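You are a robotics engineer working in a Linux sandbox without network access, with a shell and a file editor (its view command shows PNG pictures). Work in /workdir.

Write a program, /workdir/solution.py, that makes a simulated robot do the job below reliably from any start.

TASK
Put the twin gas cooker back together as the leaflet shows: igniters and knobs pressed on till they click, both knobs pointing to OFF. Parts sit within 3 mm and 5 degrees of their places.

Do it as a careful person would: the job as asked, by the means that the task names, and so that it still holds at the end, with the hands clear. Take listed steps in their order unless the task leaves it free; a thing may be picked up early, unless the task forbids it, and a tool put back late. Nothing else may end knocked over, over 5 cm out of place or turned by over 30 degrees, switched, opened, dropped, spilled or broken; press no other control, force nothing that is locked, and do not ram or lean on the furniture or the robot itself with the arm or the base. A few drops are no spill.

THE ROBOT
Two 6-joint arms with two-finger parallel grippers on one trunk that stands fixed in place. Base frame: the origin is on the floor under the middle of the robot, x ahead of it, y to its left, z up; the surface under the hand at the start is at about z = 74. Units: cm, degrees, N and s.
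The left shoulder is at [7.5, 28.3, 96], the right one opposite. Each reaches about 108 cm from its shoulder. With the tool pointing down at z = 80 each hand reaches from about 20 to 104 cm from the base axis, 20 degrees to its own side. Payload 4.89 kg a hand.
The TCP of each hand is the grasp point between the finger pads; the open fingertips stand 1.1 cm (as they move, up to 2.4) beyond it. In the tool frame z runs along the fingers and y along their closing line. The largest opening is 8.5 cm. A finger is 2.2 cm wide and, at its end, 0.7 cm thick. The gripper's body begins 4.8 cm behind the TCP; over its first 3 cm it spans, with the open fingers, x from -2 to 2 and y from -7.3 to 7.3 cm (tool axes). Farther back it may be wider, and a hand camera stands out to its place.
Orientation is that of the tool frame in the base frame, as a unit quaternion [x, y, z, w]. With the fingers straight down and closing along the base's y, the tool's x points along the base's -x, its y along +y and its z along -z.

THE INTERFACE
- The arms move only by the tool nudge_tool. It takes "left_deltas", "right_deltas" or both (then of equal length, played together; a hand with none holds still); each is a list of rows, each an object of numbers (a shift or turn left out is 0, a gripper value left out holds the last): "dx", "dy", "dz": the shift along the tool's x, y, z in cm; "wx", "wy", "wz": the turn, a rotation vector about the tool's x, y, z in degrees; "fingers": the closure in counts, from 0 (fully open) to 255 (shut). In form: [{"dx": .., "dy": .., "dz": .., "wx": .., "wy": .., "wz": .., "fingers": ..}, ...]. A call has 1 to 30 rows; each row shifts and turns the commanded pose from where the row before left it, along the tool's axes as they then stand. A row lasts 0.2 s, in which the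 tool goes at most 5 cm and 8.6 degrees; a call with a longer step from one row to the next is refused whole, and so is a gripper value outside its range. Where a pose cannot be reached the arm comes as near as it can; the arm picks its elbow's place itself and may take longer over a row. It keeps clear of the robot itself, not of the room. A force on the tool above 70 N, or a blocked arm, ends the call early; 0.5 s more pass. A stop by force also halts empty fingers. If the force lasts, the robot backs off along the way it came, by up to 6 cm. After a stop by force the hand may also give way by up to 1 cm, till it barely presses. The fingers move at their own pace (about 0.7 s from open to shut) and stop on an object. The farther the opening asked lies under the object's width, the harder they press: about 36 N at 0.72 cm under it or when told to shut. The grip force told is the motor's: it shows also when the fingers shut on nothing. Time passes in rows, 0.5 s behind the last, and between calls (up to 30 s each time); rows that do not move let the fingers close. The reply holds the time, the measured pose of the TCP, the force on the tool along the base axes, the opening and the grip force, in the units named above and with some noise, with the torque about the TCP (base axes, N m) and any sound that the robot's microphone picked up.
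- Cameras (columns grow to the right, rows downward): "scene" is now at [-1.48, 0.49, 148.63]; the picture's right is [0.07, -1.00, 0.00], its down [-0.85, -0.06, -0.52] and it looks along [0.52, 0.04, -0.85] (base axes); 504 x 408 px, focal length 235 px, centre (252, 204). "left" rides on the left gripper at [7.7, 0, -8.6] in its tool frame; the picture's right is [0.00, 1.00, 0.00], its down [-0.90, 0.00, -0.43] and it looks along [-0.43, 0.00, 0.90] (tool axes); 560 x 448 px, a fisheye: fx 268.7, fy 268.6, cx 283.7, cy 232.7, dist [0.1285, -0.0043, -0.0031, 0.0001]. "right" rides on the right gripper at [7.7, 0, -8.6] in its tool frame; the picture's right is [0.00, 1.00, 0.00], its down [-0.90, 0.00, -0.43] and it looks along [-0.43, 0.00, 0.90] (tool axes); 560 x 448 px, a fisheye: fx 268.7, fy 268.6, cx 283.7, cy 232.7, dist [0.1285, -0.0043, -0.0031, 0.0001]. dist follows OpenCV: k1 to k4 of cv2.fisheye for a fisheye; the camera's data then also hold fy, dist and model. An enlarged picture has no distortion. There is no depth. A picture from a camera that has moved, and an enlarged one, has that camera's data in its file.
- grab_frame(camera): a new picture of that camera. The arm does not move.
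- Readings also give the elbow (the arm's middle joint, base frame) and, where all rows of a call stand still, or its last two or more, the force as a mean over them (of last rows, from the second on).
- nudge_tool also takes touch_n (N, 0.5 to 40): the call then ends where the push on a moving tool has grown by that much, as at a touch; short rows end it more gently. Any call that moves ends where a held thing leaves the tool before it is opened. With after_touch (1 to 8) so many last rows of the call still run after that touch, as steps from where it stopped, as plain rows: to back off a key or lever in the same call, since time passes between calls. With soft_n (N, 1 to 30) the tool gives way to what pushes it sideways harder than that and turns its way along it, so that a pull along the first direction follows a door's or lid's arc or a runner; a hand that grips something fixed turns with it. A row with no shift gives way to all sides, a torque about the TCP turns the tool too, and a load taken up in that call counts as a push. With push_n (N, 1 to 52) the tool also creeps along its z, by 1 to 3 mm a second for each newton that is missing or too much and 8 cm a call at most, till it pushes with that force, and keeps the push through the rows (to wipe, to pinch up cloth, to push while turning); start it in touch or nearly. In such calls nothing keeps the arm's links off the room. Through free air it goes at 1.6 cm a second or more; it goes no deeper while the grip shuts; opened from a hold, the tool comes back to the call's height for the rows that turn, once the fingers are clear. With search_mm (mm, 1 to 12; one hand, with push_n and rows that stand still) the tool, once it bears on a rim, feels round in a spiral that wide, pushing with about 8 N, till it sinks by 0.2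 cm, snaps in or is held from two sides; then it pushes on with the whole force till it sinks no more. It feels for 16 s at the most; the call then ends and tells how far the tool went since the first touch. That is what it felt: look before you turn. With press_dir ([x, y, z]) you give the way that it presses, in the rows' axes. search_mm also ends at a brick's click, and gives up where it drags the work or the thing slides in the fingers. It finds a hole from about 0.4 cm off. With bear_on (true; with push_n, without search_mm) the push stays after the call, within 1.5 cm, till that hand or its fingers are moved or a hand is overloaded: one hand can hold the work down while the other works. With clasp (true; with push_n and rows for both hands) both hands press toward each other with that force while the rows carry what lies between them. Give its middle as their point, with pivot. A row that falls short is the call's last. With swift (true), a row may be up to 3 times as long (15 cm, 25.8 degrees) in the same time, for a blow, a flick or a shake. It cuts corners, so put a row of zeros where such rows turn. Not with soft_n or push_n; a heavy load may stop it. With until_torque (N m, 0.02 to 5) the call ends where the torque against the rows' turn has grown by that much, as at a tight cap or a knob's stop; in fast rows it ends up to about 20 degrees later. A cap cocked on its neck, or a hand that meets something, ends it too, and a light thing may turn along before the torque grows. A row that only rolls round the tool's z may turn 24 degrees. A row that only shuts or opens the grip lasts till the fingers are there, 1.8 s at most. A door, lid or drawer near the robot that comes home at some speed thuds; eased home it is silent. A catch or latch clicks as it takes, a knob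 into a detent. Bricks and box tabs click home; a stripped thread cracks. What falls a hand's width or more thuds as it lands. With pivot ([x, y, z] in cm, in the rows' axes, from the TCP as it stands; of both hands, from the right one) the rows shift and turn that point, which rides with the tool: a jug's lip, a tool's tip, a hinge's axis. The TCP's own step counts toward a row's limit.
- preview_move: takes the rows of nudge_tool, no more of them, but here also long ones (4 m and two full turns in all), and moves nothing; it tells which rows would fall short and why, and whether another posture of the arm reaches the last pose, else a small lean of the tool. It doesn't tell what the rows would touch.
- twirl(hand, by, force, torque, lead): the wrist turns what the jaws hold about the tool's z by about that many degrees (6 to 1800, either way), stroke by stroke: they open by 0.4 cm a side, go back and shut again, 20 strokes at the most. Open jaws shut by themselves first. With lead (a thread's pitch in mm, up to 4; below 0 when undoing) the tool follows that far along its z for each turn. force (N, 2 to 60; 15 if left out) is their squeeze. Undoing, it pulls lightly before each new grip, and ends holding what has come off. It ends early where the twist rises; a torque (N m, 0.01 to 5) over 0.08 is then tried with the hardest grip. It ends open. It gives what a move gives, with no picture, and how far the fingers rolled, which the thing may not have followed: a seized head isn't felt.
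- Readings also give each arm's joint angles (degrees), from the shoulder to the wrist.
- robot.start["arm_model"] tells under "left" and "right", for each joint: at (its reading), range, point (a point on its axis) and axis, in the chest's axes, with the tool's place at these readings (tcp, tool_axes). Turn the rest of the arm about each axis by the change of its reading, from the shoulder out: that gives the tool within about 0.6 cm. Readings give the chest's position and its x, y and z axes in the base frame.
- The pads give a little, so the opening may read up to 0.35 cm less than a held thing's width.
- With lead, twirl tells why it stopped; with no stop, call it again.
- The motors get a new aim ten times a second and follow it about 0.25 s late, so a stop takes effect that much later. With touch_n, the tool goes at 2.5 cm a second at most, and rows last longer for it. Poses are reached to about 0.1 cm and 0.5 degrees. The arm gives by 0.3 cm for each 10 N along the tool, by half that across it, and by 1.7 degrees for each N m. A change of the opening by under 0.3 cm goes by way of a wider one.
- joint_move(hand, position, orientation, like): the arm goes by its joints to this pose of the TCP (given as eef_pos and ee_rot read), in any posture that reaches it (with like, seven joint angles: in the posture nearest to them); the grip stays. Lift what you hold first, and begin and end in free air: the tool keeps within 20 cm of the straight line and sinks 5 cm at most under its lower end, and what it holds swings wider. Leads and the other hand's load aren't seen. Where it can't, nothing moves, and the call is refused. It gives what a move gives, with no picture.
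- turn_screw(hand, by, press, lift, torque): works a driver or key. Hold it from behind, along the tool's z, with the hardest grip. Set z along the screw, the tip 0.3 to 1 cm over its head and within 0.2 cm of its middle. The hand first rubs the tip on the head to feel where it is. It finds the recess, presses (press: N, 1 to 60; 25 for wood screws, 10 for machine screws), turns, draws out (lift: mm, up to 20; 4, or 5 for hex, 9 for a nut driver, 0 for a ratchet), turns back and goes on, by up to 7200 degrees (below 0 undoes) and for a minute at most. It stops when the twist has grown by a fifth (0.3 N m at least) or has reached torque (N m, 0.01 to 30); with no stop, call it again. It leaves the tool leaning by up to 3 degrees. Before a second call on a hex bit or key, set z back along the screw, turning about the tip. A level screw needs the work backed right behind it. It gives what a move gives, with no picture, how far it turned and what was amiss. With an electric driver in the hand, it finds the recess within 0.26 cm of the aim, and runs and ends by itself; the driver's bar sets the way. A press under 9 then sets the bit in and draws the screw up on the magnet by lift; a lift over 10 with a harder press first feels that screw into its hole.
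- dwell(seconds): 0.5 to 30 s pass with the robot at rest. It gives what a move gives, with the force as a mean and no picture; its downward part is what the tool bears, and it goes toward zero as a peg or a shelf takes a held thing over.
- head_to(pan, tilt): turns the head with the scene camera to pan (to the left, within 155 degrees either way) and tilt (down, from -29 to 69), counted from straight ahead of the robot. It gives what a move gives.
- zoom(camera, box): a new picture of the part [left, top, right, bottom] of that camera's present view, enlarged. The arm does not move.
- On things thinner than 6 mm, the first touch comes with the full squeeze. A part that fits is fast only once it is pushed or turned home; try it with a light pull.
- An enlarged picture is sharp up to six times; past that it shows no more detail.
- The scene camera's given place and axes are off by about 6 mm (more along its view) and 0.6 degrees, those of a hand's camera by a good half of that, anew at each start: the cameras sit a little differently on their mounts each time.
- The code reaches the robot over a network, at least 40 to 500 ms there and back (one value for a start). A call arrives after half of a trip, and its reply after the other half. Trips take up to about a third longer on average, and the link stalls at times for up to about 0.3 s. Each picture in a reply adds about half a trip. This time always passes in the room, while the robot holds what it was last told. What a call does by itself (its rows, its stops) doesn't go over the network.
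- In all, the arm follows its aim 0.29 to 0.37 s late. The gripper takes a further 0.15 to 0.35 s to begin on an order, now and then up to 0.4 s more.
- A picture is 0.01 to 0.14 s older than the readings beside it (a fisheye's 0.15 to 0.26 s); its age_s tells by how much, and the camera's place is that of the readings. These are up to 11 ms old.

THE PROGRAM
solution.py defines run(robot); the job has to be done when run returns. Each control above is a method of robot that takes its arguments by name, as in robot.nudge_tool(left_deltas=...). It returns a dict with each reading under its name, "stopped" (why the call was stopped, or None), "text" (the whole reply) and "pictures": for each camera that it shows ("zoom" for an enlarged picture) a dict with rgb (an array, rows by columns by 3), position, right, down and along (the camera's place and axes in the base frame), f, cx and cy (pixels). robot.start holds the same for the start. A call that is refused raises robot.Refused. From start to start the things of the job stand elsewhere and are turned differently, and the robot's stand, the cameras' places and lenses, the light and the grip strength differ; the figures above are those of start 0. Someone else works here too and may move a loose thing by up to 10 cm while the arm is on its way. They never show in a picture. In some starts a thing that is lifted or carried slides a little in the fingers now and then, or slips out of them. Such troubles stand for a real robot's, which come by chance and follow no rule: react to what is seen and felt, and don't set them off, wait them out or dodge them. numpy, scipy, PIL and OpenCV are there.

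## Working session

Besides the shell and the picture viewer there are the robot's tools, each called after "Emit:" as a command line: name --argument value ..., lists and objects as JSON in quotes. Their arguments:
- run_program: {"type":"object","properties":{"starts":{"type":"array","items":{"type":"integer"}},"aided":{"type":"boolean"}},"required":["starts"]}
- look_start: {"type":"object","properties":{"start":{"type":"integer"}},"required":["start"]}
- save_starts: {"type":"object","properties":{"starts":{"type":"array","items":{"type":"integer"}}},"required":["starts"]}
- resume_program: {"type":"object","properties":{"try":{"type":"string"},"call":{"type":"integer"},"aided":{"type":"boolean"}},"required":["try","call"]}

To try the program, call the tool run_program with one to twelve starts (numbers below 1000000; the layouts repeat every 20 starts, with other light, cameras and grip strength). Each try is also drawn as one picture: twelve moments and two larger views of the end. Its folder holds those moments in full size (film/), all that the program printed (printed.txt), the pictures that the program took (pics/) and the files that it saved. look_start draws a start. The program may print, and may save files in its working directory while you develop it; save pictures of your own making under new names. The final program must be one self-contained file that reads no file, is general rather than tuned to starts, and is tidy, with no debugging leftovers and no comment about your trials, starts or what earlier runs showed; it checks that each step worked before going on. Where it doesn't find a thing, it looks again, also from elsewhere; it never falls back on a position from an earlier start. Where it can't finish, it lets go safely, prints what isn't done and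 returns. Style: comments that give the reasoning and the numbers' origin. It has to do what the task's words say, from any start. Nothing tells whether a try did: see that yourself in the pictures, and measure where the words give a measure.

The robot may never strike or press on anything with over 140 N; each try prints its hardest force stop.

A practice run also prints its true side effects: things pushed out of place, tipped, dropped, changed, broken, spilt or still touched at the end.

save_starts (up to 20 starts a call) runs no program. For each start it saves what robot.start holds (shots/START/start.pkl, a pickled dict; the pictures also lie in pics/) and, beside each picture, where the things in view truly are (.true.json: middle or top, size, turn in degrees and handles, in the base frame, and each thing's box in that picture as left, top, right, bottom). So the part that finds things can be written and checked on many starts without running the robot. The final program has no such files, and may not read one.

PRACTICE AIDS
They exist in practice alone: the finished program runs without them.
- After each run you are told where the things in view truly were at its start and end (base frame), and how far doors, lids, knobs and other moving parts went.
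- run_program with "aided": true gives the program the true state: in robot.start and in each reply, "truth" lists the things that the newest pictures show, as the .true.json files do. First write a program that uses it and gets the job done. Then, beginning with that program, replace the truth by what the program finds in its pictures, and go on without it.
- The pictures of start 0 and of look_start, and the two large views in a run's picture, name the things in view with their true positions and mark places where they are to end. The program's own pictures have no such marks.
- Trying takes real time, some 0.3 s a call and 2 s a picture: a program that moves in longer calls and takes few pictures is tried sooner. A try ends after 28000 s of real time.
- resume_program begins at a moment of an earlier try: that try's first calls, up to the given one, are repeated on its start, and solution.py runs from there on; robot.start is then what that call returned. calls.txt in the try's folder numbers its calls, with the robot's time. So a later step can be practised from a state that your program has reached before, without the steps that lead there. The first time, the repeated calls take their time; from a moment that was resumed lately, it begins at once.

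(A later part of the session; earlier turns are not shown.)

Emit:
run_program --starts '[600,601,602,603,604,605,606,607,608,609,610,611]' --aided true

```text
start 600: the program ran to its end; ended at 708 s after 354 calls; force stops 0; side effects: none; picture: runs/022_start600/film.png
truly, at the start (base frame, cm): cooker body middle [52.4, 5.9, 77.2], turned -90.0 degrees; burner base middle [34.0, 34.0, 75.2], turned 103.0 degrees; flame ring middle [53.2, 32.3, 74.8], turned 103.0 degrees; burner cap middle [66.2, 31.9, 74.6], turned -9.0 degrees; wind guard middle [35.4, 50.5, 76.6], turned -36.0 degrees; crepe pan middle [57.0, 52.4, 75.2], turned 66.0 degrees; burner base middle [56.2, -25.1, 75.2], turned 50.0 degrees; flame ring middle [45.3, -24.6, 74.8], turned -98.0 degrees; burner cap middle [32.1, -18.7, 74.6], turned 158.0 degrees; wind guard middle [60.1, -40.3, 76.6], turned 100.0 degrees; crepe pan middle [34.5, -40.4, 75.2], turned 26.0 degrees; spark igniter middle [32.2, 23.8, 75.5], turned 89.0 degrees; gas knob middle [41.1, 29.4, 75.3], turned 97.0 degrees; spark igniter middle [45.3, -14.4, 75.5], turned -93.0 degrees; gas knob middle [31.3, -4.4, 75.3], turned -77.0 degrees; leaflet middle [77.8, 5.6, 87.3], turned -90.0 degrees
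truly, at the end (base frame, cm): cooker body middle [52.4, 5.9, 77.2], turned -90.0 degrees; wind guard middle [54.5, 14.9, 81.6], turned -111.0 degrees; crepe pan middle [54.5, 14.8, 84.7], turned 23.0 degrees; wind guard middle [54.4, -3.0, 81.6], turned 130.0 degrees; crepe pan middle [54.3, -2.9, 84.7], turned 56.0 degrees; gas knob middle [43.1, 14.9, 80.5], turned -90.0 degrees; gas knob middle [43.1, -3.1, 80.5], turned -90.0 degrees
grip [18.0, 26.5]
NOT SEATED wind guard [ 0.22 -0.17  0.  ] 0.0 15.0 clicked False
The cooker is together.

start 601: the program ran to its end; ended at 699 s after 333 calls; force stops 0; side effects: none; picture: runs/022_start601/film.png
truly, at the start (base frame, cm): cooker body middle [50.7, 11.4, 77.2], turned -93.0 degrees; burner base middle [36.2, 37.2, 75.2], turned 73.0 degrees; flame ring middle [48.6, 38.3, 74.8], turned -153.0 degrees; burner cap middle [63.2, 38.8, 74.6], turned 123.0 degrees; wind guard middle [38.4, 56.4, 76.6], turned -47.0 degrees; crepe pan middle [58.4, 52.9, 75.2], turned -84.0 degrees; burner base middle [63.9, -17.7, 75.2], turned -116.0 degrees; flame ring middle [54.6, -18.3, 74.8], turned 100.0 degrees; burner cap middle [45.4, -12.8, 74.6], turned 43.0 degrees; wind guard middle [66.0, -31.4, 76.6], turned -8.0 degrees; crepe pan middle [38.7, -36.8, 75.2], turned 5.0 degrees; spark igniter middle [38.3, -19.2, 75.5], turned 58.0 degrees; gas knob middle [31.8, -6.0, 75.3], turned -1.0 degrees; spark igniter middle [30.9, 23.4, 75.5], turned 27.0 degrees; gas knob middle [32.6, 3.8, 75.3], turned 10.0 degrees; leaflet middle [77.9, 10.0, 87.3], turned -90.0 degrees
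truly, at the end (base frame, cm): cooker body middle [50.7, 11.4, 77.2], turned -93.0 degrees; wind guard middle [53.2, 20.3, 81.6], turned -105.0 degrees; crepe pan middle [53.2, 20.2, 84.7], turned -118.0 degrees; wind guard middle [52.3, 2.3, 81.6], turned 36.0 degrees; crepe pan middle [52.2, 2.4, 84.7], turned 61.0 degrees; gas knob middle [41.0, 2.9, 80.5], turned -93.0 degrees; gas knob middle [41.9, 20.8, 80.5], turned -93.0 degrees; bottle plate middle [42.5, -84.0, 75.7], turned -94.0 degrees
grip [33.7, 34.0]
The cooker is together.

start 602: the program ran to its end; ended at 1071 s after 493 calls; force stops 0; side effects: none; picture: runs/022_start602/film.png
truly, at the start (base frame, cm): cooker body middle [53.1, 9.4, 77.2], turned -91.0 degrees; burner base middle [46.6, 39.6, 75.2], turned -95.0 degrees; flame ring middle [54.6, 35.9, 74.8], turned -84.0 degrees; burner cap middle [66.6, 41.2, 74.6], turned 84.0 degrees; wind guard middle [34.9, 53.2, 76.6], turned 20.0 degrees; crepe pan middle [57.4, 59.4, 75.2], turned -92.0 degrees; burner base middle [37.5, -24.7, 75.2], turned 140.0 degrees; flame ring middle [58.6, -14.5, 74.8], turned -163.0 degrees; burner cap middle [33.3, -8.7, 74.6], turned -113.0 degrees; wind guard middle [62.7, -29.3, 76.6], turned -122.0 degrees; crepe pan middle [39.2, -38.3, 75.2], turned 93.0 degrees; spark igniter middle [29.7, 31.8, 75.5], turned -17.0 degrees; gas knob middle [40.6, 33.1, 75.3], turned -102.0 degrees; spark igniter middle [35.9, 32.7, 75.5], turned -86.0 degrees; gas knob middle [31.3, 14.1, 75.3], turned -35.0 degrees; leaflet middle [77.9, 10.0, 87.3], turned -90.0 degrees
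truly, at the end (base frame, cm): cooker body middle [53.2, 9.4, 77.2], turned -91.0 degrees; wind guard middle [55.3, 18.4, 81.6], turned -28.0 degrees; crepe pan middle [55.2, 18.3, 84.7], turned -135.0 degrees; wind guard middle [55.0, 0.4, 81.6], turned -92.0 degrees; crepe pan middle [54.9, 0.4, 84.7], turned 168.0 degrees; gas knob middle [44.0, 18.6, 80.5], turned -91.0 degrees; gas knob middle [43.7, 0.6, 80.5], turned -91.0 degrees; bottle plate middle [42.5, -84.0, 75.7], turned -94.0 degrees
grip [20.0, 20.1]
Looking again: the burner base slipped out of the fingers.
sighted burner base 0.93 [46.6 39.6 75.2] err [-0.04 -0.07  0.03] tilt 180.0/0 z [74.0, 76.4]
inspected burner base 0.99 n=3 [46.6 39.7 75.2] err [ 0.01 -0.03 -0.  ] tilt 0.0/0 z [74.0, 76.4]
Looking again: the burner base is not where it was seen.
sighted burner base 0.79 [54.  42.6 75.2] err [ 0.13  0.25 -0.  ] tilt 0.0/0 z [74.0, 76.4]
inspected burner base 0.99 n=3 [54.  42.4 75.2] err [ 0.05 -0.05 -0.  ] tilt 0.0/0 z [74.0, 76.4]
stop ['move', 'travel'] stopped in row 7 (right hand): the held thing left the tool; the commanded pose is now the
Looking again: the flame ring slipped out of the fingers.
sighted flame ring 0.93 [ 58.4 -14.5  75. ] err [-0.11 -0.02  0.23] tilt 8.2/0 z [74.0, 75.7]
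inspected flame ring 1.00 n=3 [ 58.5 -14.5  74.8] err [0.01 0.03 0.05] tilt 0.0/0 z [74.0, 75.7]
The cooker is together.

start 603: the program ran to its end; ended at 876 s after 399 calls; force stops 0; side effects: none; picture: runs/022_start603/film.png
truly, at the start (base frame, cm): cooker body middle [60.0, 7.6, 77.2], turned -89.0 degrees; burner base middle [41.6, 18.2, 75.2], turned -22.0 degrees; flame ring middle [40.5, 29.1, 74.8], turned 173.0 degrees; burner cap middle [64.8, 32.8, 74.6], turned -43.0 degrees; wind guard middle [48.0, 43.0, 76.6], turned -89.0 degrees; crepe pan middle [69.1, 49.2, 75.2], turned -157.0 degrees; burner base middle [39.9, -4.0, 75.2], turned 91.0 degrees; flame ring middle [61.7, -22.5, 74.8], turned -135.0 degrees; burner cap middle [52.2, -19.4, 74.6], turned -161.0 degrees; wind guard middle [77.7, -38.4, 76.6], turned -27.0 degrees; crepe pan middle [50.2, -40.3, 75.2], turned 93.0 degrees; spark igniter middle [50.3, 31.2, 75.5], turned -141.0 degrees; gas knob middle [41.9, 10.8, 75.3], turned -52.0 degrees; spark igniter middle [45.8, 32.5, 75.5], turned 89.0 degrees; gas knob middle [43.1, -21.0, 75.3], turned -168.0 degrees; leaflet middle [87.1, 4.0, 87.3], turned -87.0 degrees
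truly, at the end (base frame, cm): cooker body middle [60.0, 7.7, 77.2], turned -89.0 degrees; wind guard middle [61.8, 16.6, 81.6], turned -120.0 degrees; crepe pan middle [61.8, 16.7, 84.7], turned 163.0 degrees; wind guard middle [62.2, -1.3, 81.6], turned 5.0 degrees; crepe pan middle [62.1, -1.3, 84.7], turned 154.0 degrees; gas knob middle [50.5, 16.5, 80.5], turned -89.0 degrees; gas knob middle [50.9, -1.5, 80.5], turned -89.0 degrees
grip [24.7, 27.9]
stop ['move', 'travel'] stopped in row 11 (right hand): the held thing left the tool; the commanded pose is now th
Looking again: the flame ring slipped out of the fingers.
sighted flame ring 0.87 [ 61.9 -17.5  74.8] err [-0.08  0.1   0.03] tilt 0.0/0 z [74.0, 75.7]
inspected flame ring 1.00 n=3 [ 62.  -17.6  74.8] err [-0.04  0.04  0.03] tilt 0.0/0 z [74.0, 75.7]
stop ['move', 'lift'] stopped in row 16 (left hand): the held thing left the tool; the commanded pose is now the
Looking again: the crepe pan slipped out of the fingers.
sighted crepe pan 0.81 [69.9 48.8 75.2] err [-0.07  0.05  0.03] tilt 0.0/0 z [74.0, 76.5]
inspected crepe pan 1.01 n=3 [70.  48.8 75.2] err [-0.03 -0.02  0.03] tilt 0.0/0 z [74.0, 76.5]
The cooker is together.

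start 604: the program ran to its end; ended at 817 s after 359 calls; force stops 0; side effects: none; picture: runs/022_start604/film.png
truly, at the start (base frame, cm): cooker body middle [62.5, 15.0, 77.2], turned -90.0 degrees; burner base middle [66.3, 41.8, 75.2], turned -56.0 degrees; flame ring middle [76.0, 41.4, 74.8], turned -176.0 degrees; burner cap middle [43.6, 27.4, 74.6], turned 49.0 degrees; wind guard middle [45.2, 57.5, 76.6], turned -97.0 degrees; crepe pan middle [68.6, 60.3, 75.2], turned 152.0 degrees; burner base middle [59.8, -7.8, 75.2], turned -93.0 degrees; flame ring middle [52.3, -11.6, 74.8], turned 24.0 degrees; burner cap middle [43.2, 2.2, 74.6], turned 154.0 degrees; wind guard middle [74.8, -20.7, 76.6], turned -121.0 degrees; crepe pan middle [51.2, -32.8, 75.2], turned -72.0 degrees; spark igniter middle [51.2, -19.6, 75.5], turned 144.0 degrees; gas knob middle [39.9, 19.7, 75.3], turned 168.0 degrees; spark igniter middle [43.5, 39.5, 75.5], turned -131.0 degrees; gas knob middle [45.4, -6.8, 75.3], turned -2.0 degrees
truly, at the end (base frame, cm): cooker body middle [62.5, 15.0, 77.2], turned -90.0 degrees; wind guard middle [64.5, 24.0, 81.6], turned -144.0 degrees; crepe pan middle [64.4, 23.9, 84.7], turned 108.0 degrees; burner base middle [64.5, 6.0, 80.2], turned -135.0 degrees; wind guard middle [64.5, 6.1, 81.6], turned -108.0 degrees; crepe pan middle [64.6, 6.0, 84.7], turned -26.0 degrees; gas knob middle [53.2, 24.0, 80.5], turned -90.0 degrees; gas knob middle [53.2, 6.0, 80.5], turned -90.0 degrees; bottle plate middle [52.5, -79.0, 75.7], turned -94.0 degrees
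grip [32.2, 32.2]
Looking again: the flame ring is not where it was seen.
sighted flame ring 0.91 [ 47.6 -16.2  74.8] err [-0.06 -0.02  0.03] tilt 0.0/0 z [74.0, 75.7]
inspected flame ring 0.99 n=3 [ 47.7 -16.2  74.8] err [-0.02  0.04  0.03] tilt 0.0/0 z [74.0, 75.7]
harder gas knob 20 gap -0.01 clicked True
The cooker is together.

start 605: the program ran to its end; ended at 936 s after 433 calls; force stops 0; side effects: none; picture: runs/022_start605/film.png
truly, at the start (base frame, cm): cooker body middle [62.5, -5.0, 77.2], turned -90.0 degrees; burner base middle [43.4, -4.9, 75.2], turned 128.0 degrees; flame ring middle [61.2, 18.2, 74.8], turned -108.0 degrees; burner cap middle [72.3, 22.8, 74.6], turned 91.0 degrees; wind guard middle [48.6, 34.6, 76.6], turned -95.0 degrees; crepe pan middle [76.5, 35.3, 75.2], turned 178.0 degrees; burner base middle [42.5, -30.1, 75.2], turned -45.0 degrees; flame ring middle [70.1, -31.8, 74.8], turned -167.0 degrees; burner cap middle [50.9, -28.7, 74.6], turned -95.0 degrees; wind guard middle [83.1, -48.0, 76.6], turned -78.0 degrees; crepe pan middle [49.7, -46.0, 75.2], turned -18.0 degrees; spark igniter middle [53.9, 23.2, 75.5], turned 92.0 degrees; gas knob middle [42.8, 6.6, 75.3], turned 11.0 degrees; spark igniter middle [44.1, 11.4, 75.5], turned 128.0 degrees; gas knob middle [62.9, -31.7, 75.3], turned -168.0 degrees
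truly, at the end (base frame, cm): cooker body middle [62.5, -5.0, 77.2], turned -90.0 degrees; burner base middle [64.5, 4.0, 80.2], turned 173.0 degrees; wind guard middle [64.5, 4.0, 81.6], turned -120.0 degrees; crepe pan middle [64.4, 4.0, 84.7], turned 174.0 degrees; wind guard middle [64.5, -14.0, 81.6], turned -62.0 degrees; crepe pan middle [64.5, -13.9, 84.7], turned 41.0 degrees; gas knob middle [53.2, 4.0, 80.5], turned -90.0 degrees; gas knob middle [53.2, -14.0, 80.5], turned -90.0 degrees
grip [21.3, 21.0]
stop ['move', 'travel'] stopped in row 11 (right hand): the held thing left the tool; the commanded pose is now th
Looking again: the burner base slipped out of the fingers.
sighted burner base 0.89 [46.9 -3.3 75.2] err [-0.01  0.02  0.  ] tilt 0.0/0 z [74.0, 76.4]
inspected burner base 0.98 n=3 [46.9 -3.2 75.2] err [-0.04  0.07  0.  ] tilt 0.0/0 z [74.0, 76.4]
stop ['move', 'lift'] stopped in row 21 (left hand): the held thing left the tool; the commanded pose is now the
Looking again: the crepe pan slipped out of the fingers.
sighted crepe pan 0.96 [74.8 35.2 75.3] err [-0.17 -0.03  0.05] tilt 0.0/0 z [74.0, 76.5]
inspected crepe pan 1.01 n=3 [75.  35.2 75.3] err [-0.04  0.01  0.05] tilt 0.0/0 z [74.0, 76.5]
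stop ['move', 'travel'] stopped in row 9 (right hand): the held thing left the tool; the commanded pose is now the
Looking again: the gas knob slipped out of the fingers.
sighted gas knob 0.35 [ 62.7 -30.8  75. ] err [-0.64  0.59 -0.26] tilt 117.0/0 yaw 92 z [74.0, 76.6]
inspected gas knob 0.93 n=3 [ 63.3 -31.4  75.3] err [0.   0.01 0.  ] tilt 0.0/0 yaw -1 z [74.0, 76.6]
The cooker is together.

start 606: the program ran to its end; ended at 725 s after 361 calls; force stops 0; side effects: none; picture: runs/022_start606/film.png
truly, at the start (base frame, cm): cooker body middle [57.5, 0.8, 77.2], turned -92.0 degrees; burner base middle [49.1, 28.9, 75.2], turned 158.0 degrees; flame ring middle [57.9, 26.6, 74.8], turned -36.0 degrees; burner cap middle [38.1, 31.8, 74.6], turned 136.0 degrees; wind guard middle [44.2, 45.5, 76.6], turned -5.0 degrees; crepe pan middle [62.3, 42.7, 75.2], turned -85.0 degrees; burner base middle [37.7, -25.1, 75.2], turned -47.0 degrees; flame ring middle [66.6, -26.6, 74.8], turned 119.0 degrees; burner cap middle [48.7, -24.3, 74.6], turned 88.0 degrees; wind guard middle [70.4, -43.9, 76.6], turned -89.0 degrees; crepe pan middle [44.9, -45.1, 75.2], turned -164.0 degrees; spark igniter middle [40.5, 4.0, 75.5], turned -5.0 degrees; gas knob middle [36.6, -1.8, 75.3], turned -15.0 degrees; spark igniter middle [41.1, -15.7, 75.5], turned -23.0 degrees; gas knob middle [35.1, -17.1, 75.3], turned -164.0 degrees; leaflet middle [82.9, 0.0, 87.3], turned -90.0 degrees
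truly, at the end (base frame, cm): cooker body middle [57.5, 0.8, 77.2], turned -92.0 degrees; wind guard middle [59.8, 9.7, 81.6], turned -51.0 degrees; crepe pan middle [59.7, 9.7, 84.7], turned -116.0 degrees; wind guard middle [59.4, -8.3, 81.6], turned -63.0 degrees; crepe pan middle [59.3, -8.3, 84.7], turned -104.0 degrees; gas knob middle [48.5, 10.1, 80.5], turned -92.0 degrees; gas knob middle [48.0, -7.9, 80.5], turned -92.0 degrees
grip [21.4, 31.2]
Looking again: the burner cap is not where it was seen.
sighted burner cap 1.00 [43.4 27.3 74.6] err [ 0.03  0.02 -0.04] tilt 0.0/0 z [74.0, 75.1]
inspected burner cap 1.01 n=3 [43.4 27.3 74.6] err [ 0.04  0.   -0.04] tilt 0.0/0 z [74.0, 75.1]
The cooker is together.

start 607: the program ran to its end; ended at 859 s after 423 calls; force stops 0; side effects: none; picture: runs/022_start607/film.png
truly, at the start (base frame, cm): cooker body middle [47.2, 9.9, 77.2], turned -90.0 degrees; burner base middle [43.8, 33.1, 75.2], turned 4.0 degrees; flame ring middle [27.6, 34.3, 74.8], turned -24.0 degrees; burner cap middle [52.8, 33.6, 74.6], turned 103.0 degrees; wind guard middle [35.5, 50.9, 76.6], turned -68.0 degrees; crepe pan middle [56.7, 52.1, 75.2], turned 12.0 degrees; burner base middle [56.0, -14.5, 75.2], turned -63.0 degrees; flame ring middle [26.3, -16.5, 74.8], turned 157.0 degrees; burner cap middle [37.3, -17.8, 74.6], turned -74.0 degrees; wind guard middle [57.6, -29.9, 76.6], turned 25.0 degrees; crepe pan middle [36.5, -34.2, 75.2], turned 174.0 degrees; spark igniter middle [44.7, 39.5, 75.5], turned -24.0 degrees; gas knob middle [30.0, 10.5, 75.3], turned -96.0 degrees; spark igniter middle [30.4, 19.8, 75.5], turned 135.0 degrees; gas knob middle [27.6, -9.6, 75.3], turned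 -5.0 degrees; leaflet middle [72.0, 12.7, 87.3], turned -90.0 degrees
truly, at the end (base frame, cm): cooker body middle [47.2, 9.9, 77.2], turned -90.0 degrees; wind guard middle [49.2, 18.8, 81.6], turned -146.0 degrees; crepe pan middle [49.2, 18.9, 84.7], turned -18.0 degrees; wind guard middle [49.3, 1.0, 81.6], turned 71.0 degrees; crepe pan middle [49.2, 0.6, 85.2], turned -154.0 degrees; gas knob middle [37.8, 18.8, 80.5], turned -90.0 degrees; gas knob middle [37.9, 0.8, 80.5], turned -89.0 degrees; water pan middle [52.0, -84.5, 78.2], turned -87.0 degrees
grip [28.0, 28.5]
RESTAND flame ring left tilt 0->0 tool 25->25 to [44. 38. 74.]
ARC TOUCH gap 0.3 at 52
ARC TOUCH gap 0.7 at 43
ARC TOUCH gap 1.2 at 31
RETRY crepe pan err [0.34 0.61 0.67] tilt 31.2/39 z [81.2, 97.1]
NOT SEATED crepe pan [ 0.37 -0.18  0.  ] 0.0 -30.0 clicked False
Looking again: the fingers could not get down to the crepe pan.
sighted crepe pan 0.90 [49.2  0.6 85.1] err [ 0.03  0.   -0.12] tilt 3.5/3 z [83.3, 87.1]
inspected crepe pan 0.99 n=3 [49.2  0.6 84.8] err [-0.02  0.02 -0.44] tilt 0.0/3 z [83.3, 87.1]
UNSEATED crepe pan -1
sighted crepe pan 0.90 [49.2  0.6 85.1] err [ 0.04 -0.01 -0.09] tilt 3.2/3 z [83.3, 87.1]
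inspected crepe pan 0.97 n=3 [49.2  0.6 84.8] err [-0.    0.03 -0.44] tilt 0.0/3 z [83.3, 87.1]
UNSEATED crepe pan -1
STILL LOST [('crepe pan', {(49.2, 18.9, 84.7, 0), (49.2, 0.6, 85.2, 3)})]
Stopping: dev stop.
Not done: the right crepe pan.

start 608: the program ran to its end; ended at 747 s after 368 calls; force stops 0; side effects: none; picture: runs/022_start608/film.png
truly, at the start (base frame, cm): cooker body middle [51.8, 11.7, 77.2], turned -87.0 degrees; burner base middle [27.5, 39.3, 75.2], turned 81.0 degrees; flame ring middle [37.0, 36.8, 74.8], turned 179.0 degrees; burner cap middle [51.4, 36.0, 74.6], turned -64.0 degrees; wind guard middle [36.6, 59.9, 76.6], turned 109.0 degrees; crepe pan middle [57.7, 52.2, 75.2], turned -167.0 degrees; burner base middle [54.1, -13.2, 75.2], turned 155.0 degrees; flame ring middle [62.0, -16.6, 74.8], turned -104.0 degrees; burner cap middle [38.3, -12.5, 74.6], turned 146.0 degrees; wind guard middle [71.9, -36.1, 76.6], turned -48.0 degrees; crepe pan middle [42.3, -33.5, 75.2], turned 67.0 degrees; spark igniter middle [44.0, 37.1, 75.5], turned 42.0 degrees; gas knob middle [32.5, 10.3, 75.3], turned 100.0 degrees; spark igniter middle [45.1, -12.5, 75.5], turned 87.0 degrees; gas knob middle [32.0, 27.9, 75.3], turned -99.0 degrees; leaflet middle [77.1, 10.4, 87.3], turned -89.0 degrees
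truly, at the end (base frame, cm): cooker body middle [51.8, 11.7, 77.2], turned -87.0 degrees; wind guard middle [53.3, 20.8, 81.6], turned 54.0 degrees; crepe pan middle [53.2, 20.7, 84.7], turned 150.0 degrees; wind guard middle [54.3, 2.8, 81.6], turned -15.0 degrees; crepe pan middle [54.3, 2.8, 84.7], turned 127.0 degrees; gas knob middle [43.0, 2.2, 80.5], turned -87.0 degrees; gas knob middle [42.0, 20.2, 80.5], turned -87.0 degrees; bottle plate middle [42.5, -84.0, 75.7], turned -94.0 degrees
grip [20.5, 18.6]
RESTAND burner base left tilt 0->0 tool 25->25 to [44. 47. 74.]
The cooker is together.

start 609: the program ran to its end; ended at 1152 s after 445 calls; force stops 0; side effects: none; picture: runs/022_start609/film.png
truly, at the start (base frame, cm): cooker body middle [51.7, 0.5, 77.2], turned -90.0 degrees; burner base middle [39.4, 26.2, 75.2], turned -115.0 degrees; flame ring middle [53.5, 22.7, 74.8], turned 96.0 degrees; burner cap middle [54.5, 31.4, 74.6], turned -154.0 degrees; wind guard middle [42.2, 47.6, 76.6], turned -118.0 degrees; crepe pan middle [64.4, 47.1, 75.2], turned 109.0 degrees; burner base middle [33.8, -7.4, 75.2], turned -70.0 degrees; flame ring middle [51.0, -23.0, 74.8], turned 127.0 degrees; burner cap middle [37.2, -28.8, 74.6], turned 100.0 degrees; wind guard middle [73.7, -37.1, 76.6], turned -30.0 degrees; crepe pan middle [37.7, -45.3, 75.2], turned 42.0 degrees; spark igniter middle [34.8, 4.4, 75.5], turned 70.0 degrees; gas knob middle [31.9, 15.9, 75.3], turned -46.0 degrees; spark igniter middle [33.1, -20.6, 75.5], turned 177.0 degrees; gas knob middle [30.1, -28.8, 75.3], turned 41.0 degrees; leaflet middle [78.0, 0.2, 87.3], turned -89.0 degrees
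truly, at the end (base frame, cm): cooker body middle [51.7, 0.5, 77.2], turned -90.0 degrees; wind guard middle [53.8, 9.5, 81.6], turned -179.0 degrees; crepe pan middle [53.8, 9.4, 84.7], turned 80.0 degrees; wind guard middle [53.6, -8.5, 81.6], turned 2.0 degrees; crepe pan middle [53.7, -8.5, 84.7], turned 107.0 degrees; gas knob middle [42.5, 9.5, 80.5], turned -90.0 degrees; gas knob middle [42.4, -8.5, 80.5], turned -90.0 degrees
grip [35.2, 33.0]
stop ['move', 'travel'] stopped in row 17 (left hand): the held thing left the tool; the commanded pose is now the
Looking again: the gas knob slipped out of the fingers.
sighted gas knob 0.40 [ 35.5 -19.7  74.7] err [-0.    0.16 -0.59] tilt 175.0/0 yaw 92 z [74.0, 76.6]
inspected gas knob 0.93 n=3 [ 35.5 -19.9  75.3] err [ 0.03  0.04 -0.  ] tilt 0.0/0 yaw -0 z [74.0, 76.6]
Looking again: the gas knob is not where it was seen.
sighted gas knob 0.43 [ 28.  -25.5  75.6] err [-0.28 -0.05  0.26] tilt 98.3/0 yaw -93 z [74.0, 76.6]
inspected gas knob 0.38 n=3 [ 29.2 -25.5  75.8] err [ 0.87 -0.13  0.54] tilt 95.7/0 yaw -92 z [74.0, 76.6]
sighted gas knob 0.73 [ 28.9 -25.2  75.4] err [0.64 0.15 0.06] tilt 127.8/0 yaw 154 z [74.0, 76.6]
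inspected gas knob 0.74 n=3 [ 28.3 -25.4  75.3] err [-0.02  0.04 -0.  ] tilt 0.0/0 yaw 0 z [74.0, 76.6]
The cooker is together.

start 610: the program ran to its end; ended at 733 s after 365 calls; force stops 0; side effects: none; picture: runs/022_start610/film.png
truly, at the start (base frame, cm): cooker body middle [63.4, -0.5, 77.2], turned -89.0 degrees; burner base middle [51.1, 23.6, 75.2], turned -100.0 degrees; flame ring middle [67.5, 24.8, 74.8], turned 107.0 degrees; burner cap middle [75.5, 28.6, 74.6], turned -102.0 degrees; wind guard middle [42.7, 45.5, 76.6], turned 140.0 degrees; crepe pan middle [65.0, 43.7, 75.2], turned 171.0 degrees; burner base middle [53.6, -27.8, 75.2], turned 9.0 degrees; flame ring middle [71.8, -26.0, 74.8], turned -18.0 degrees; burner cap middle [43.7, -14.0, 74.6], turned 45.0 degrees; wind guard middle [73.6, -42.0, 76.6], turned 64.0 degrees; crepe pan middle [44.0, -44.6, 75.2], turned -62.0 degrees; spark igniter middle [59.5, -24.6, 75.5], turned 88.0 degrees; gas knob middle [40.3, 10.9, 75.3], turned 39.0 degrees; spark igniter middle [45.8, 29.3, 75.5], turned 158.0 degrees; gas knob middle [43.4, 2.2, 75.3], turned 83.0 degrees
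truly, at the end (base frame, cm): cooker body middle [63.4, -0.5, 77.2], turned -89.0 degrees; wind guard middle [65.4, 8.6, 81.6], turned 96.0 degrees; crepe pan middle [65.3, 8.6, 84.7], turned 139.0 degrees; wind guard middle [65.5, -9.3, 81.6], turned 94.0 degrees; crepe pan middle [65.5, -9.3, 84.7], turned -3.0 degrees; gas knob middle [54.0, 8.4, 80.5], turned -90.0 degrees; gas knob middle [54.2, -9.6, 80.5], turned -89.0 degrees
grip [25.2, 25.7]
Looking again: the burner base is not where it was seen.
sighted burner base 0.82 [54.6 29.8 75.4] err [-0.09 -0.09  0.16] tilt 173.5/0 z [74.0, 76.4]
inspected burner base 1.00 n=3 [54.7 30.  75.2] err [-0.01  0.06 -0.  ] tilt 0.0/0 z [74.0, 76.4]
The cooker is together.

start 611: the program ran to its end; ended at 1250 s after 568 calls; force stops 0; side effects: none; picture: runs/022_start611/film.png
truly, at the start (base frame, cm): cooker body middle [62.8, 7.1, 77.2], turned -89.0 degrees; burner base middle [42.4, 9.9, 75.2], turned -6.0 degrees; flame ring middle [41.6, 17.3, 74.8], turned -92.0 degrees; burner cap middle [51.1, 30.7, 74.6], turned -158.0 degrees; wind guard middle [50.4, 45.4, 76.6], turned -143.0 degrees; crepe pan middle [75.4, 49.3, 75.2], turned -82.0 degrees; burner base middle [65.8, -24.0, 75.2], turned 172.0 degrees; flame ring middle [59.4, -16.1, 74.8], turned -85.0 degrees; burner cap middle [45.3, -20.7, 74.6], turned 144.0 degrees; wind guard middle [81.6, -27.8, 76.6], turned 101.0 degrees; crepe pan middle [47.8, -39.8, 75.2], turned -115.0 degrees; spark igniter middle [45.5, -6.5, 75.5], turned 97.0 degrees; gas knob middle [40.9, 29.8, 75.3], turned -143.0 degrees; spark igniter middle [74.9, 30.8, 75.5], turned 12.0 degrees; gas knob middle [40.8, -7.3, 75.3],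 turned 151.0 degrees
truly, at the end (base frame, cm): cooker body middle [62.8, 7.1, 77.2], turned -89.0 degrees; wind guard middle [64.7, 16.0, 81.6], turned -168.0 degrees; crepe pan middle [64.7, 16.0, 84.7], turned -108.0 degrees; wind guard middle [64.9, -1.9, 81.6], turned 129.0 degrees; crepe pan middle [65.0, -1.9, 84.7], turned -63.0 degrees; gas knob middle [53.3, 16.0, 80.5], turned -89.0 degrees; gas knob middle [53.6, -2.0, 80.5], turned -89.0 degrees
el'] stopped in row 8 (right hand): the held thing left the tool; the commanded pose is now the
Looking again: the flame ring slipped out of the fingers.
sighted flame ring 0.85 [ 60.  -16.2  74.8] err [ 0.05 -0.05  0.04] tilt 0.0/0 z [74.0, 75.7]
inspected flame ring 0.99 n=3 [ 59.9 -16.1  74.8] err [-0.    0.01  0.04] tilt 0.0/0 z [74.0, 75.7]
stop ['move', 'lift'] stopped in row 5 (left hand): the held thing left the tool; the commanded pose is now the 
Looking again: the flame ring slipped out of the fingers.
sighted flame ring 0.93 [41.5 17.5 75. ] err [ 0.   -0.09  0.15] tilt 4.3/0 z [74.0, 75.7]
inspected flame ring 0.99 n=3 [41.5 17.5 74.8] err [-0.02 -0.06  0.04] tilt 0.0/0 z [74.0, 75.7]
Looking again: the flame ring is not where it was seen.
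sighted flame ring 0.90 [45.9 25.1 74.8] err [ 0.   -0.04  0.04] tilt 0.0/0 z [74.0, 75.7]
inspected flame ring 0.98 n=3 [45.9 25.1 74.8] err [ 0.   -0.    0.04] tilt 0.0/0 z [74.0, 75.7]
stop ['move', 'travel'] stopped in row 15 (right hand): the held thing left the tool; the commanded pose is now th
Looking again: the wind guard slipped out of the fingers.
sighted wind guard 0.79 [ 70.6 -35.6  76.6] err [ 0.24 -0.29 -0.01] tilt 0.0/0 z [74.0, 79.2]
inspected wind guard 0.91 n=3 [ 70.4 -35.3  76.6] err [-0.   -0.05 -0.01] tilt 0.0/0 z [74.0, 79.2]
stop ['move', 'lift'] stopped in row 18 (right hand): the held thing left the tool; the commanded pose is now th
Looking again: the crepe pan slipped out of the fingers.
sighted crepe pan 0.70 [ 47.7 -39.3  75.2] err [ 0.02 -0.01  0.04] tilt 0.0/0 z [74.0, 76.5]
inspected crepe pan 1.01 n=3 [ 47.7 -39.3  75.2] err [-0.03 -0.02  0.04] tilt 0.0/0 z [74.0, 76.5]
stop ['move', 'travel'] stopped in row 23 (right hand): the held thing left the tool; the commanded pose is now th
Looking again: the crepe pan slipped out of the fingers.
sighted crepe pan 1.00 [ 52.4 -28.3  75.2] err [0.04 0.06 0.04] tilt 0.0/0 z [74.0, 76.5]
inspected crepe pan 1.00 n=3 [ 52.4 -28.4  75.2] err [-0.04  0.02  0.04] tilt 0.0/0 z [74.0, 76.5]
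RETRY crepe pan err [0.07 0.11 0.48] tilt 1.1/0 z [83.5, 86.0]
stop ['move', 'travel'] stopped in row 9 (left hand): the held thing left the tool; the commanded pose is now the 
Looking again: the gas knob slipped out of the fingers.
sighted gas knob 0.49 [42.3 28.5 74.8] err [ 0.19 -0.23 -0.47] tilt 165.0/0 yaw -131 z [74.0, 76.6]
inspected gas knob 0.94 n=3 [42.1 28.7 75.3] err [ 0.03  0.02 -0.01] tilt 0.0/0 yaw 1 z [74.0, 76.6]
The cooker is together.
```

```bash
cd /workdir/runs/022_start607; grep -n "== crepe" log.txt; awk '/== crepe pan -1/{f=1} f' log.txt | cut -c1-260 | head -75
```

```text
328:== crepe pan -1 left yaws -60 -30 lean 42
373:== crepe pan -1 left yaws -30 -30 lean 42
410:== crepe pan 1 left yaws 15 -15 lean 42
== crepe pan -1 left yaws -60 -30 lean 42
    travel/move l t 521.3 [30.09, -37.92, 82.56] y-60 t0.5 F [-0.1, 0.0, 0.1] T [-0.02, 0.01, 0.0] w 2.07   
    pic 063_approach_
close crepe pan 0.97 moved 0.08 err [-0.05  0.06  0.06] tilt 0.0/0 z [74.0, 76.5]
    grip/move l t 523.4 [29.93, -38.1, 79.47] y-60 t0.2 F [0.0, 0.3, 0.4] T [0.0, -0.01, -0.03] w 2.07   
    grip/move l t 525.6 [29.81, -38.11, 78.21] y-60 t0.2 F [-0.2, 0.6, -0.2] T [-0.05, 0.0, 0.0] w 2.07 {'touch_n': 5}  
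    grip/move l t 527.1 [29.8, -38.11, 78.21] y-60 t0.2 F [0.0, 0.2, 0.8] T [-0.03, 0.03, 0.01] w 2.07 {'touch_n': 5}  
    grip/set_fingers l t 528.8 [29.81, -38.12, 78.21] y-60 t0.3 F [0.8, -0.4, 0.3] T [0.07, -0.11, 0.01] w 0.4   
    pic 064_grip_
gripped 0.95 err [ 0.03  0.04 -0.04] tilt 0.0/0 z [74.0, 76.5]
    lift/move l t 534.7 [35.86, -34.53, 88.68] y-60 t42.4 F [1.0, 0.3, -4.0] T [-0.07, 0.1, 0.04] w 0.4   
    pic 065_study_grasp_pan
grasp crepe pan 0.94 change [ 0.01 -0.11 -0.17] [-2.1 -0.  -0. ] err [-0.03  0.04  0.14] tilt 50.1/50 z [71.5, 90.0]
    travel/move l t 543.5 [49.65, -1.34, 98.31] y-29 t39.3 F [-5.1, -8.3, 12.1] T [-0.5, 0.09, -0.13] w 0.4   
    travel/move l t 545.2 [49.92, -0.73, 98.68] y-29 t39.7 F [-10.8, -16.7, 27.6] T [-0.83, 0.24, -0.16] w 0.4   
    pic 066_study_grasp_pan
grasp crepe pan 0.97 change [ 0.04 -0.12 -0.95] [-4.6  0.3 -0.5] err [-0.    0.01 -0.14] tilt 51.9/52 z [80.9, 100.0]
    pic 067_insert_pan
cooker 0.11 -> 0.03 shift 5.14
    lower/move l t 548.6 [49.75, -0.97, 98.5] y-29 t39.4 F [-2.0, -2.6, 0.4] T [-0.11, 0.11, 0.03] w 0.4 {'touch_n': 10} stopped in row 3 (left hand): the force on the tool changed by as much 
ARC TOUCH gap 0.3 at 52
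    lower/move l t 550.8 [48.61, -1.22, 98.09] y-29 t31.2 F [-0.8, -1.5, -2.0] T [-0.14, 0.03, 0.01] w 0.44 {'touch_n': 10} stopped in row 7 (left hand): the force on the tool changed by as much 
ARC TOUCH gap 0.7 at 43
    lower/move l t 553.6 [47.55, -3.01, 96.66] y-29 t19.0 F [-1.3, -0.7, -2.7] T [-0.14, 0.06, 0.02] w 0.44 {'touch_n': 10} stopped in row 10 (left hand): the force on the tool changed by as muc 
ARC TOUCH gap 1.2 at 31
RETRY crepe pan err [0.34 0.61 0.67] tilt 31.2/39 z [81.2, 97.1]
    lift/move l t 556.3 [48.65, -0.92, 100.72] y-29 t30.4 F [0.1, 0.0, -4.3] T [-0.09, 0.03, -0.06] w 0.51   
    pic 068_study_grasp_pan
grasp crepe pan 0.53 change [ 0.57 -0.   -0.73] [-2.4 -5.4 -2.3] err [0.83 0.48 0.24] tilt 45.4/54 z [82.4, 101.9]
    travel/move l t 559.7 [48.93, -0.91, 100.89] y-28 t28.4 F [-0.4, -0.3, -3.2] T [-0.14, 0.04, -0.01] w 0.51   
    pic 069_study_grasp_pan
grasp crepe pan 0.72 change [-0.74 -0.22 -1.05] [-4.8  3.4  3.7] err [-0.14  0.05 -0.5 ] tilt 47.4/52 z [83.3, 101.7]
    pic 070_insert_pan
cooker 0.32 -> 0.30 shift 0.20
    lower/move l t 569.4 [45.39, -6.78, 89.08] y-30 t19.0 F [0.4, -0.1, -2.6] T [-0.1, 0.05, 0.02] w 0.51 {'touch_n': 10}  
    lower/move l t 570.9 [45.33, -6.81, 88.85] y-30 t19.3 F [-0.1, 0.4, -3.0] T [-0.14, 0.04, -0.05] w 0.51 {'touch_n': 3} stopped in row 4 (left hand): the force on the tool changed by as much 
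touch gap 0.14
    push_home/press l t 572.8 [45.29, -6.83, 88.63] y-30 t19.5 F [-1.1, 1.0, 0.8] T [-0.17, -0.08, 0.03] w 0.45 {'push_n': 5, 'soft_n': 1.5}  
pressed gap -0.04 clicked False
    install/release l t 574.2 [45.3, -6.82, 88.63] y-30 t19.4 F [-1.5, -0.7, 1.7] T [-0.23, -0.13, 0.06] w 0.45 {'soft_n': 1}  
    let_go/set_fingers l t 575.7 [45.3, -6.83, 88.53] y-30 t19.5 F [0.6, -0.4, -0.6] T [-0.02, 0.04, -0.01] w 1.37   
    release/move l t 577.4 [44.62, -8.32, 92.92] y-30 t19.5 F [0.1, -0.5, -0.3] T [-0.01, 0.0, -0.02] w 1.37   
    pic 071_release_
released crepe pan 0.90 err [ 0.41  0.1  -0.44] tilt 0.0/3 z [83.3, 87.1]
NOT SEATED crepe pan [ 0.37 -0.18  0.  ] 0.0 -30.0 clicked False
== crepe pan -1 left yaws -30 -30 lean 42
    travel/move l t 581.1 [45.76, -5.97, 91.95] y-30 t0.5 F [-0.6, -0.8, 0.5] T [-0.02, 0.02, -0.02] w 2.07   
    pic 072_approach_
close crepe pan 0.91 moved 0.48 err [-0.07  0.05 -0.44] tilt 0.0/3 z [83.3, 87.1]
    grip/move l t 583.3 [45.25, -6.05, 88.98] y-30 t0.4 F [0.8, 0.4, 0.1] T [0.01, -0.01, 0.01] w 2.07   
    grip/move l t 585.1 [45.36, -6.04, 87.91] y-30 t0.3 F [0.2, -0.3, 0.4] T [-0.02, 0.0, -0.02] w 2.07 {'touch_n': 5} stopped in row 5 (left hand): the force on the tool changed by as much 
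SETBACK the fingers could not get down to the crepe pan
    back_off/move l t 587.5 [45.32, -6.24, 96.93] y-30 t0.3 F [0.7, -0.8, 0.0] T [0.02, -0.03, 0.02] w 2.07   
    travel/move l t 593.5 [48.03, 45.96, 110.17] y-0 t9.6 F [-0.4, -0.2, -0.1] T [0.02, -0.02, 0.03] w 8.49   
    pic 073_look_round_
    travel/move l t 597.9 [39.22, 18.65, 94.88] y0 t0.1 F [-0.5, 0.5, -0.1] T [-0.04, 0.0, -0.01] w 8.49   
    pic 074_look_round_
    travel/move l t 602.2 [44.95, 52.21, 106.1] y0 t0.2 F [-0.4, 0.4, 0.1] T [-0.01, 0.0, -0.01] w 8.49   
    travel/move r t 606.7 [48.57, -26.36, 109.84] y0 t10.2 F [0.6, 0.0, 0.1] T [0.01, 0.0, -0.01] w 8.52   
    pic 075_look_round_
    travel/move r t 611.1 [39.34, 0.88, 94.65] y0 t0.1 F [0.8, -0.3, -0.5] T [0.02, 0.02, 0.0] w 8.52   
    pic 076_look_round_
cooker 0.51 -> 0.52 shift 0.06
check gas knob 0.86 [ 0.03 -0.02  0.  ] 0.0
check gas knob 0.82 [-0.06  0.01  0.  ] 0.0
check crepe pan 0.97 [-0.05 -0.01  0.  ] 0.0
sighted crepe pan 0.90 [49.2  0.6 85.1] err [ 0.03  0.   -0.12] tilt 3.5/3 z [83.3, 87.1]
    travel/move r t 637.6 [45.05, -51.94, 105.96] y0 t0.1 F [0.0, 0.0, -0.2] T [-0.02, -0.02, -0.02] w 8.52   
    travel/move l t 642.6 [48.03, 4.0, 100.11] y-70 t0.3 F [0.5, 0.0, 0.0] T [-0.01, 0.01, 0.01] w 8.49   
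    pic 077_views_of_
    travel/move l t 647.4 [45.78, 0.78, 100.02] y0 t0.2 F [0.1, -0.6, 0.0] T [-0.03, 0.0, 0.02] w 8.49   
    pic 078_views_of_
    travel/move l t 652.2 [48.16, -2.61, 100.0] y70 t0.2 F [-1.0, -0.6, -0.2] T [0.05, -0.01, 0.01] w 8.49   
    pic 079_views_of_
inspected crepe pan 0.99 n=3 [49.2  0.6 84.8] err [-0.02  0.02 -0.44] tilt 0.0/3 z [83.3, 87.1]
```

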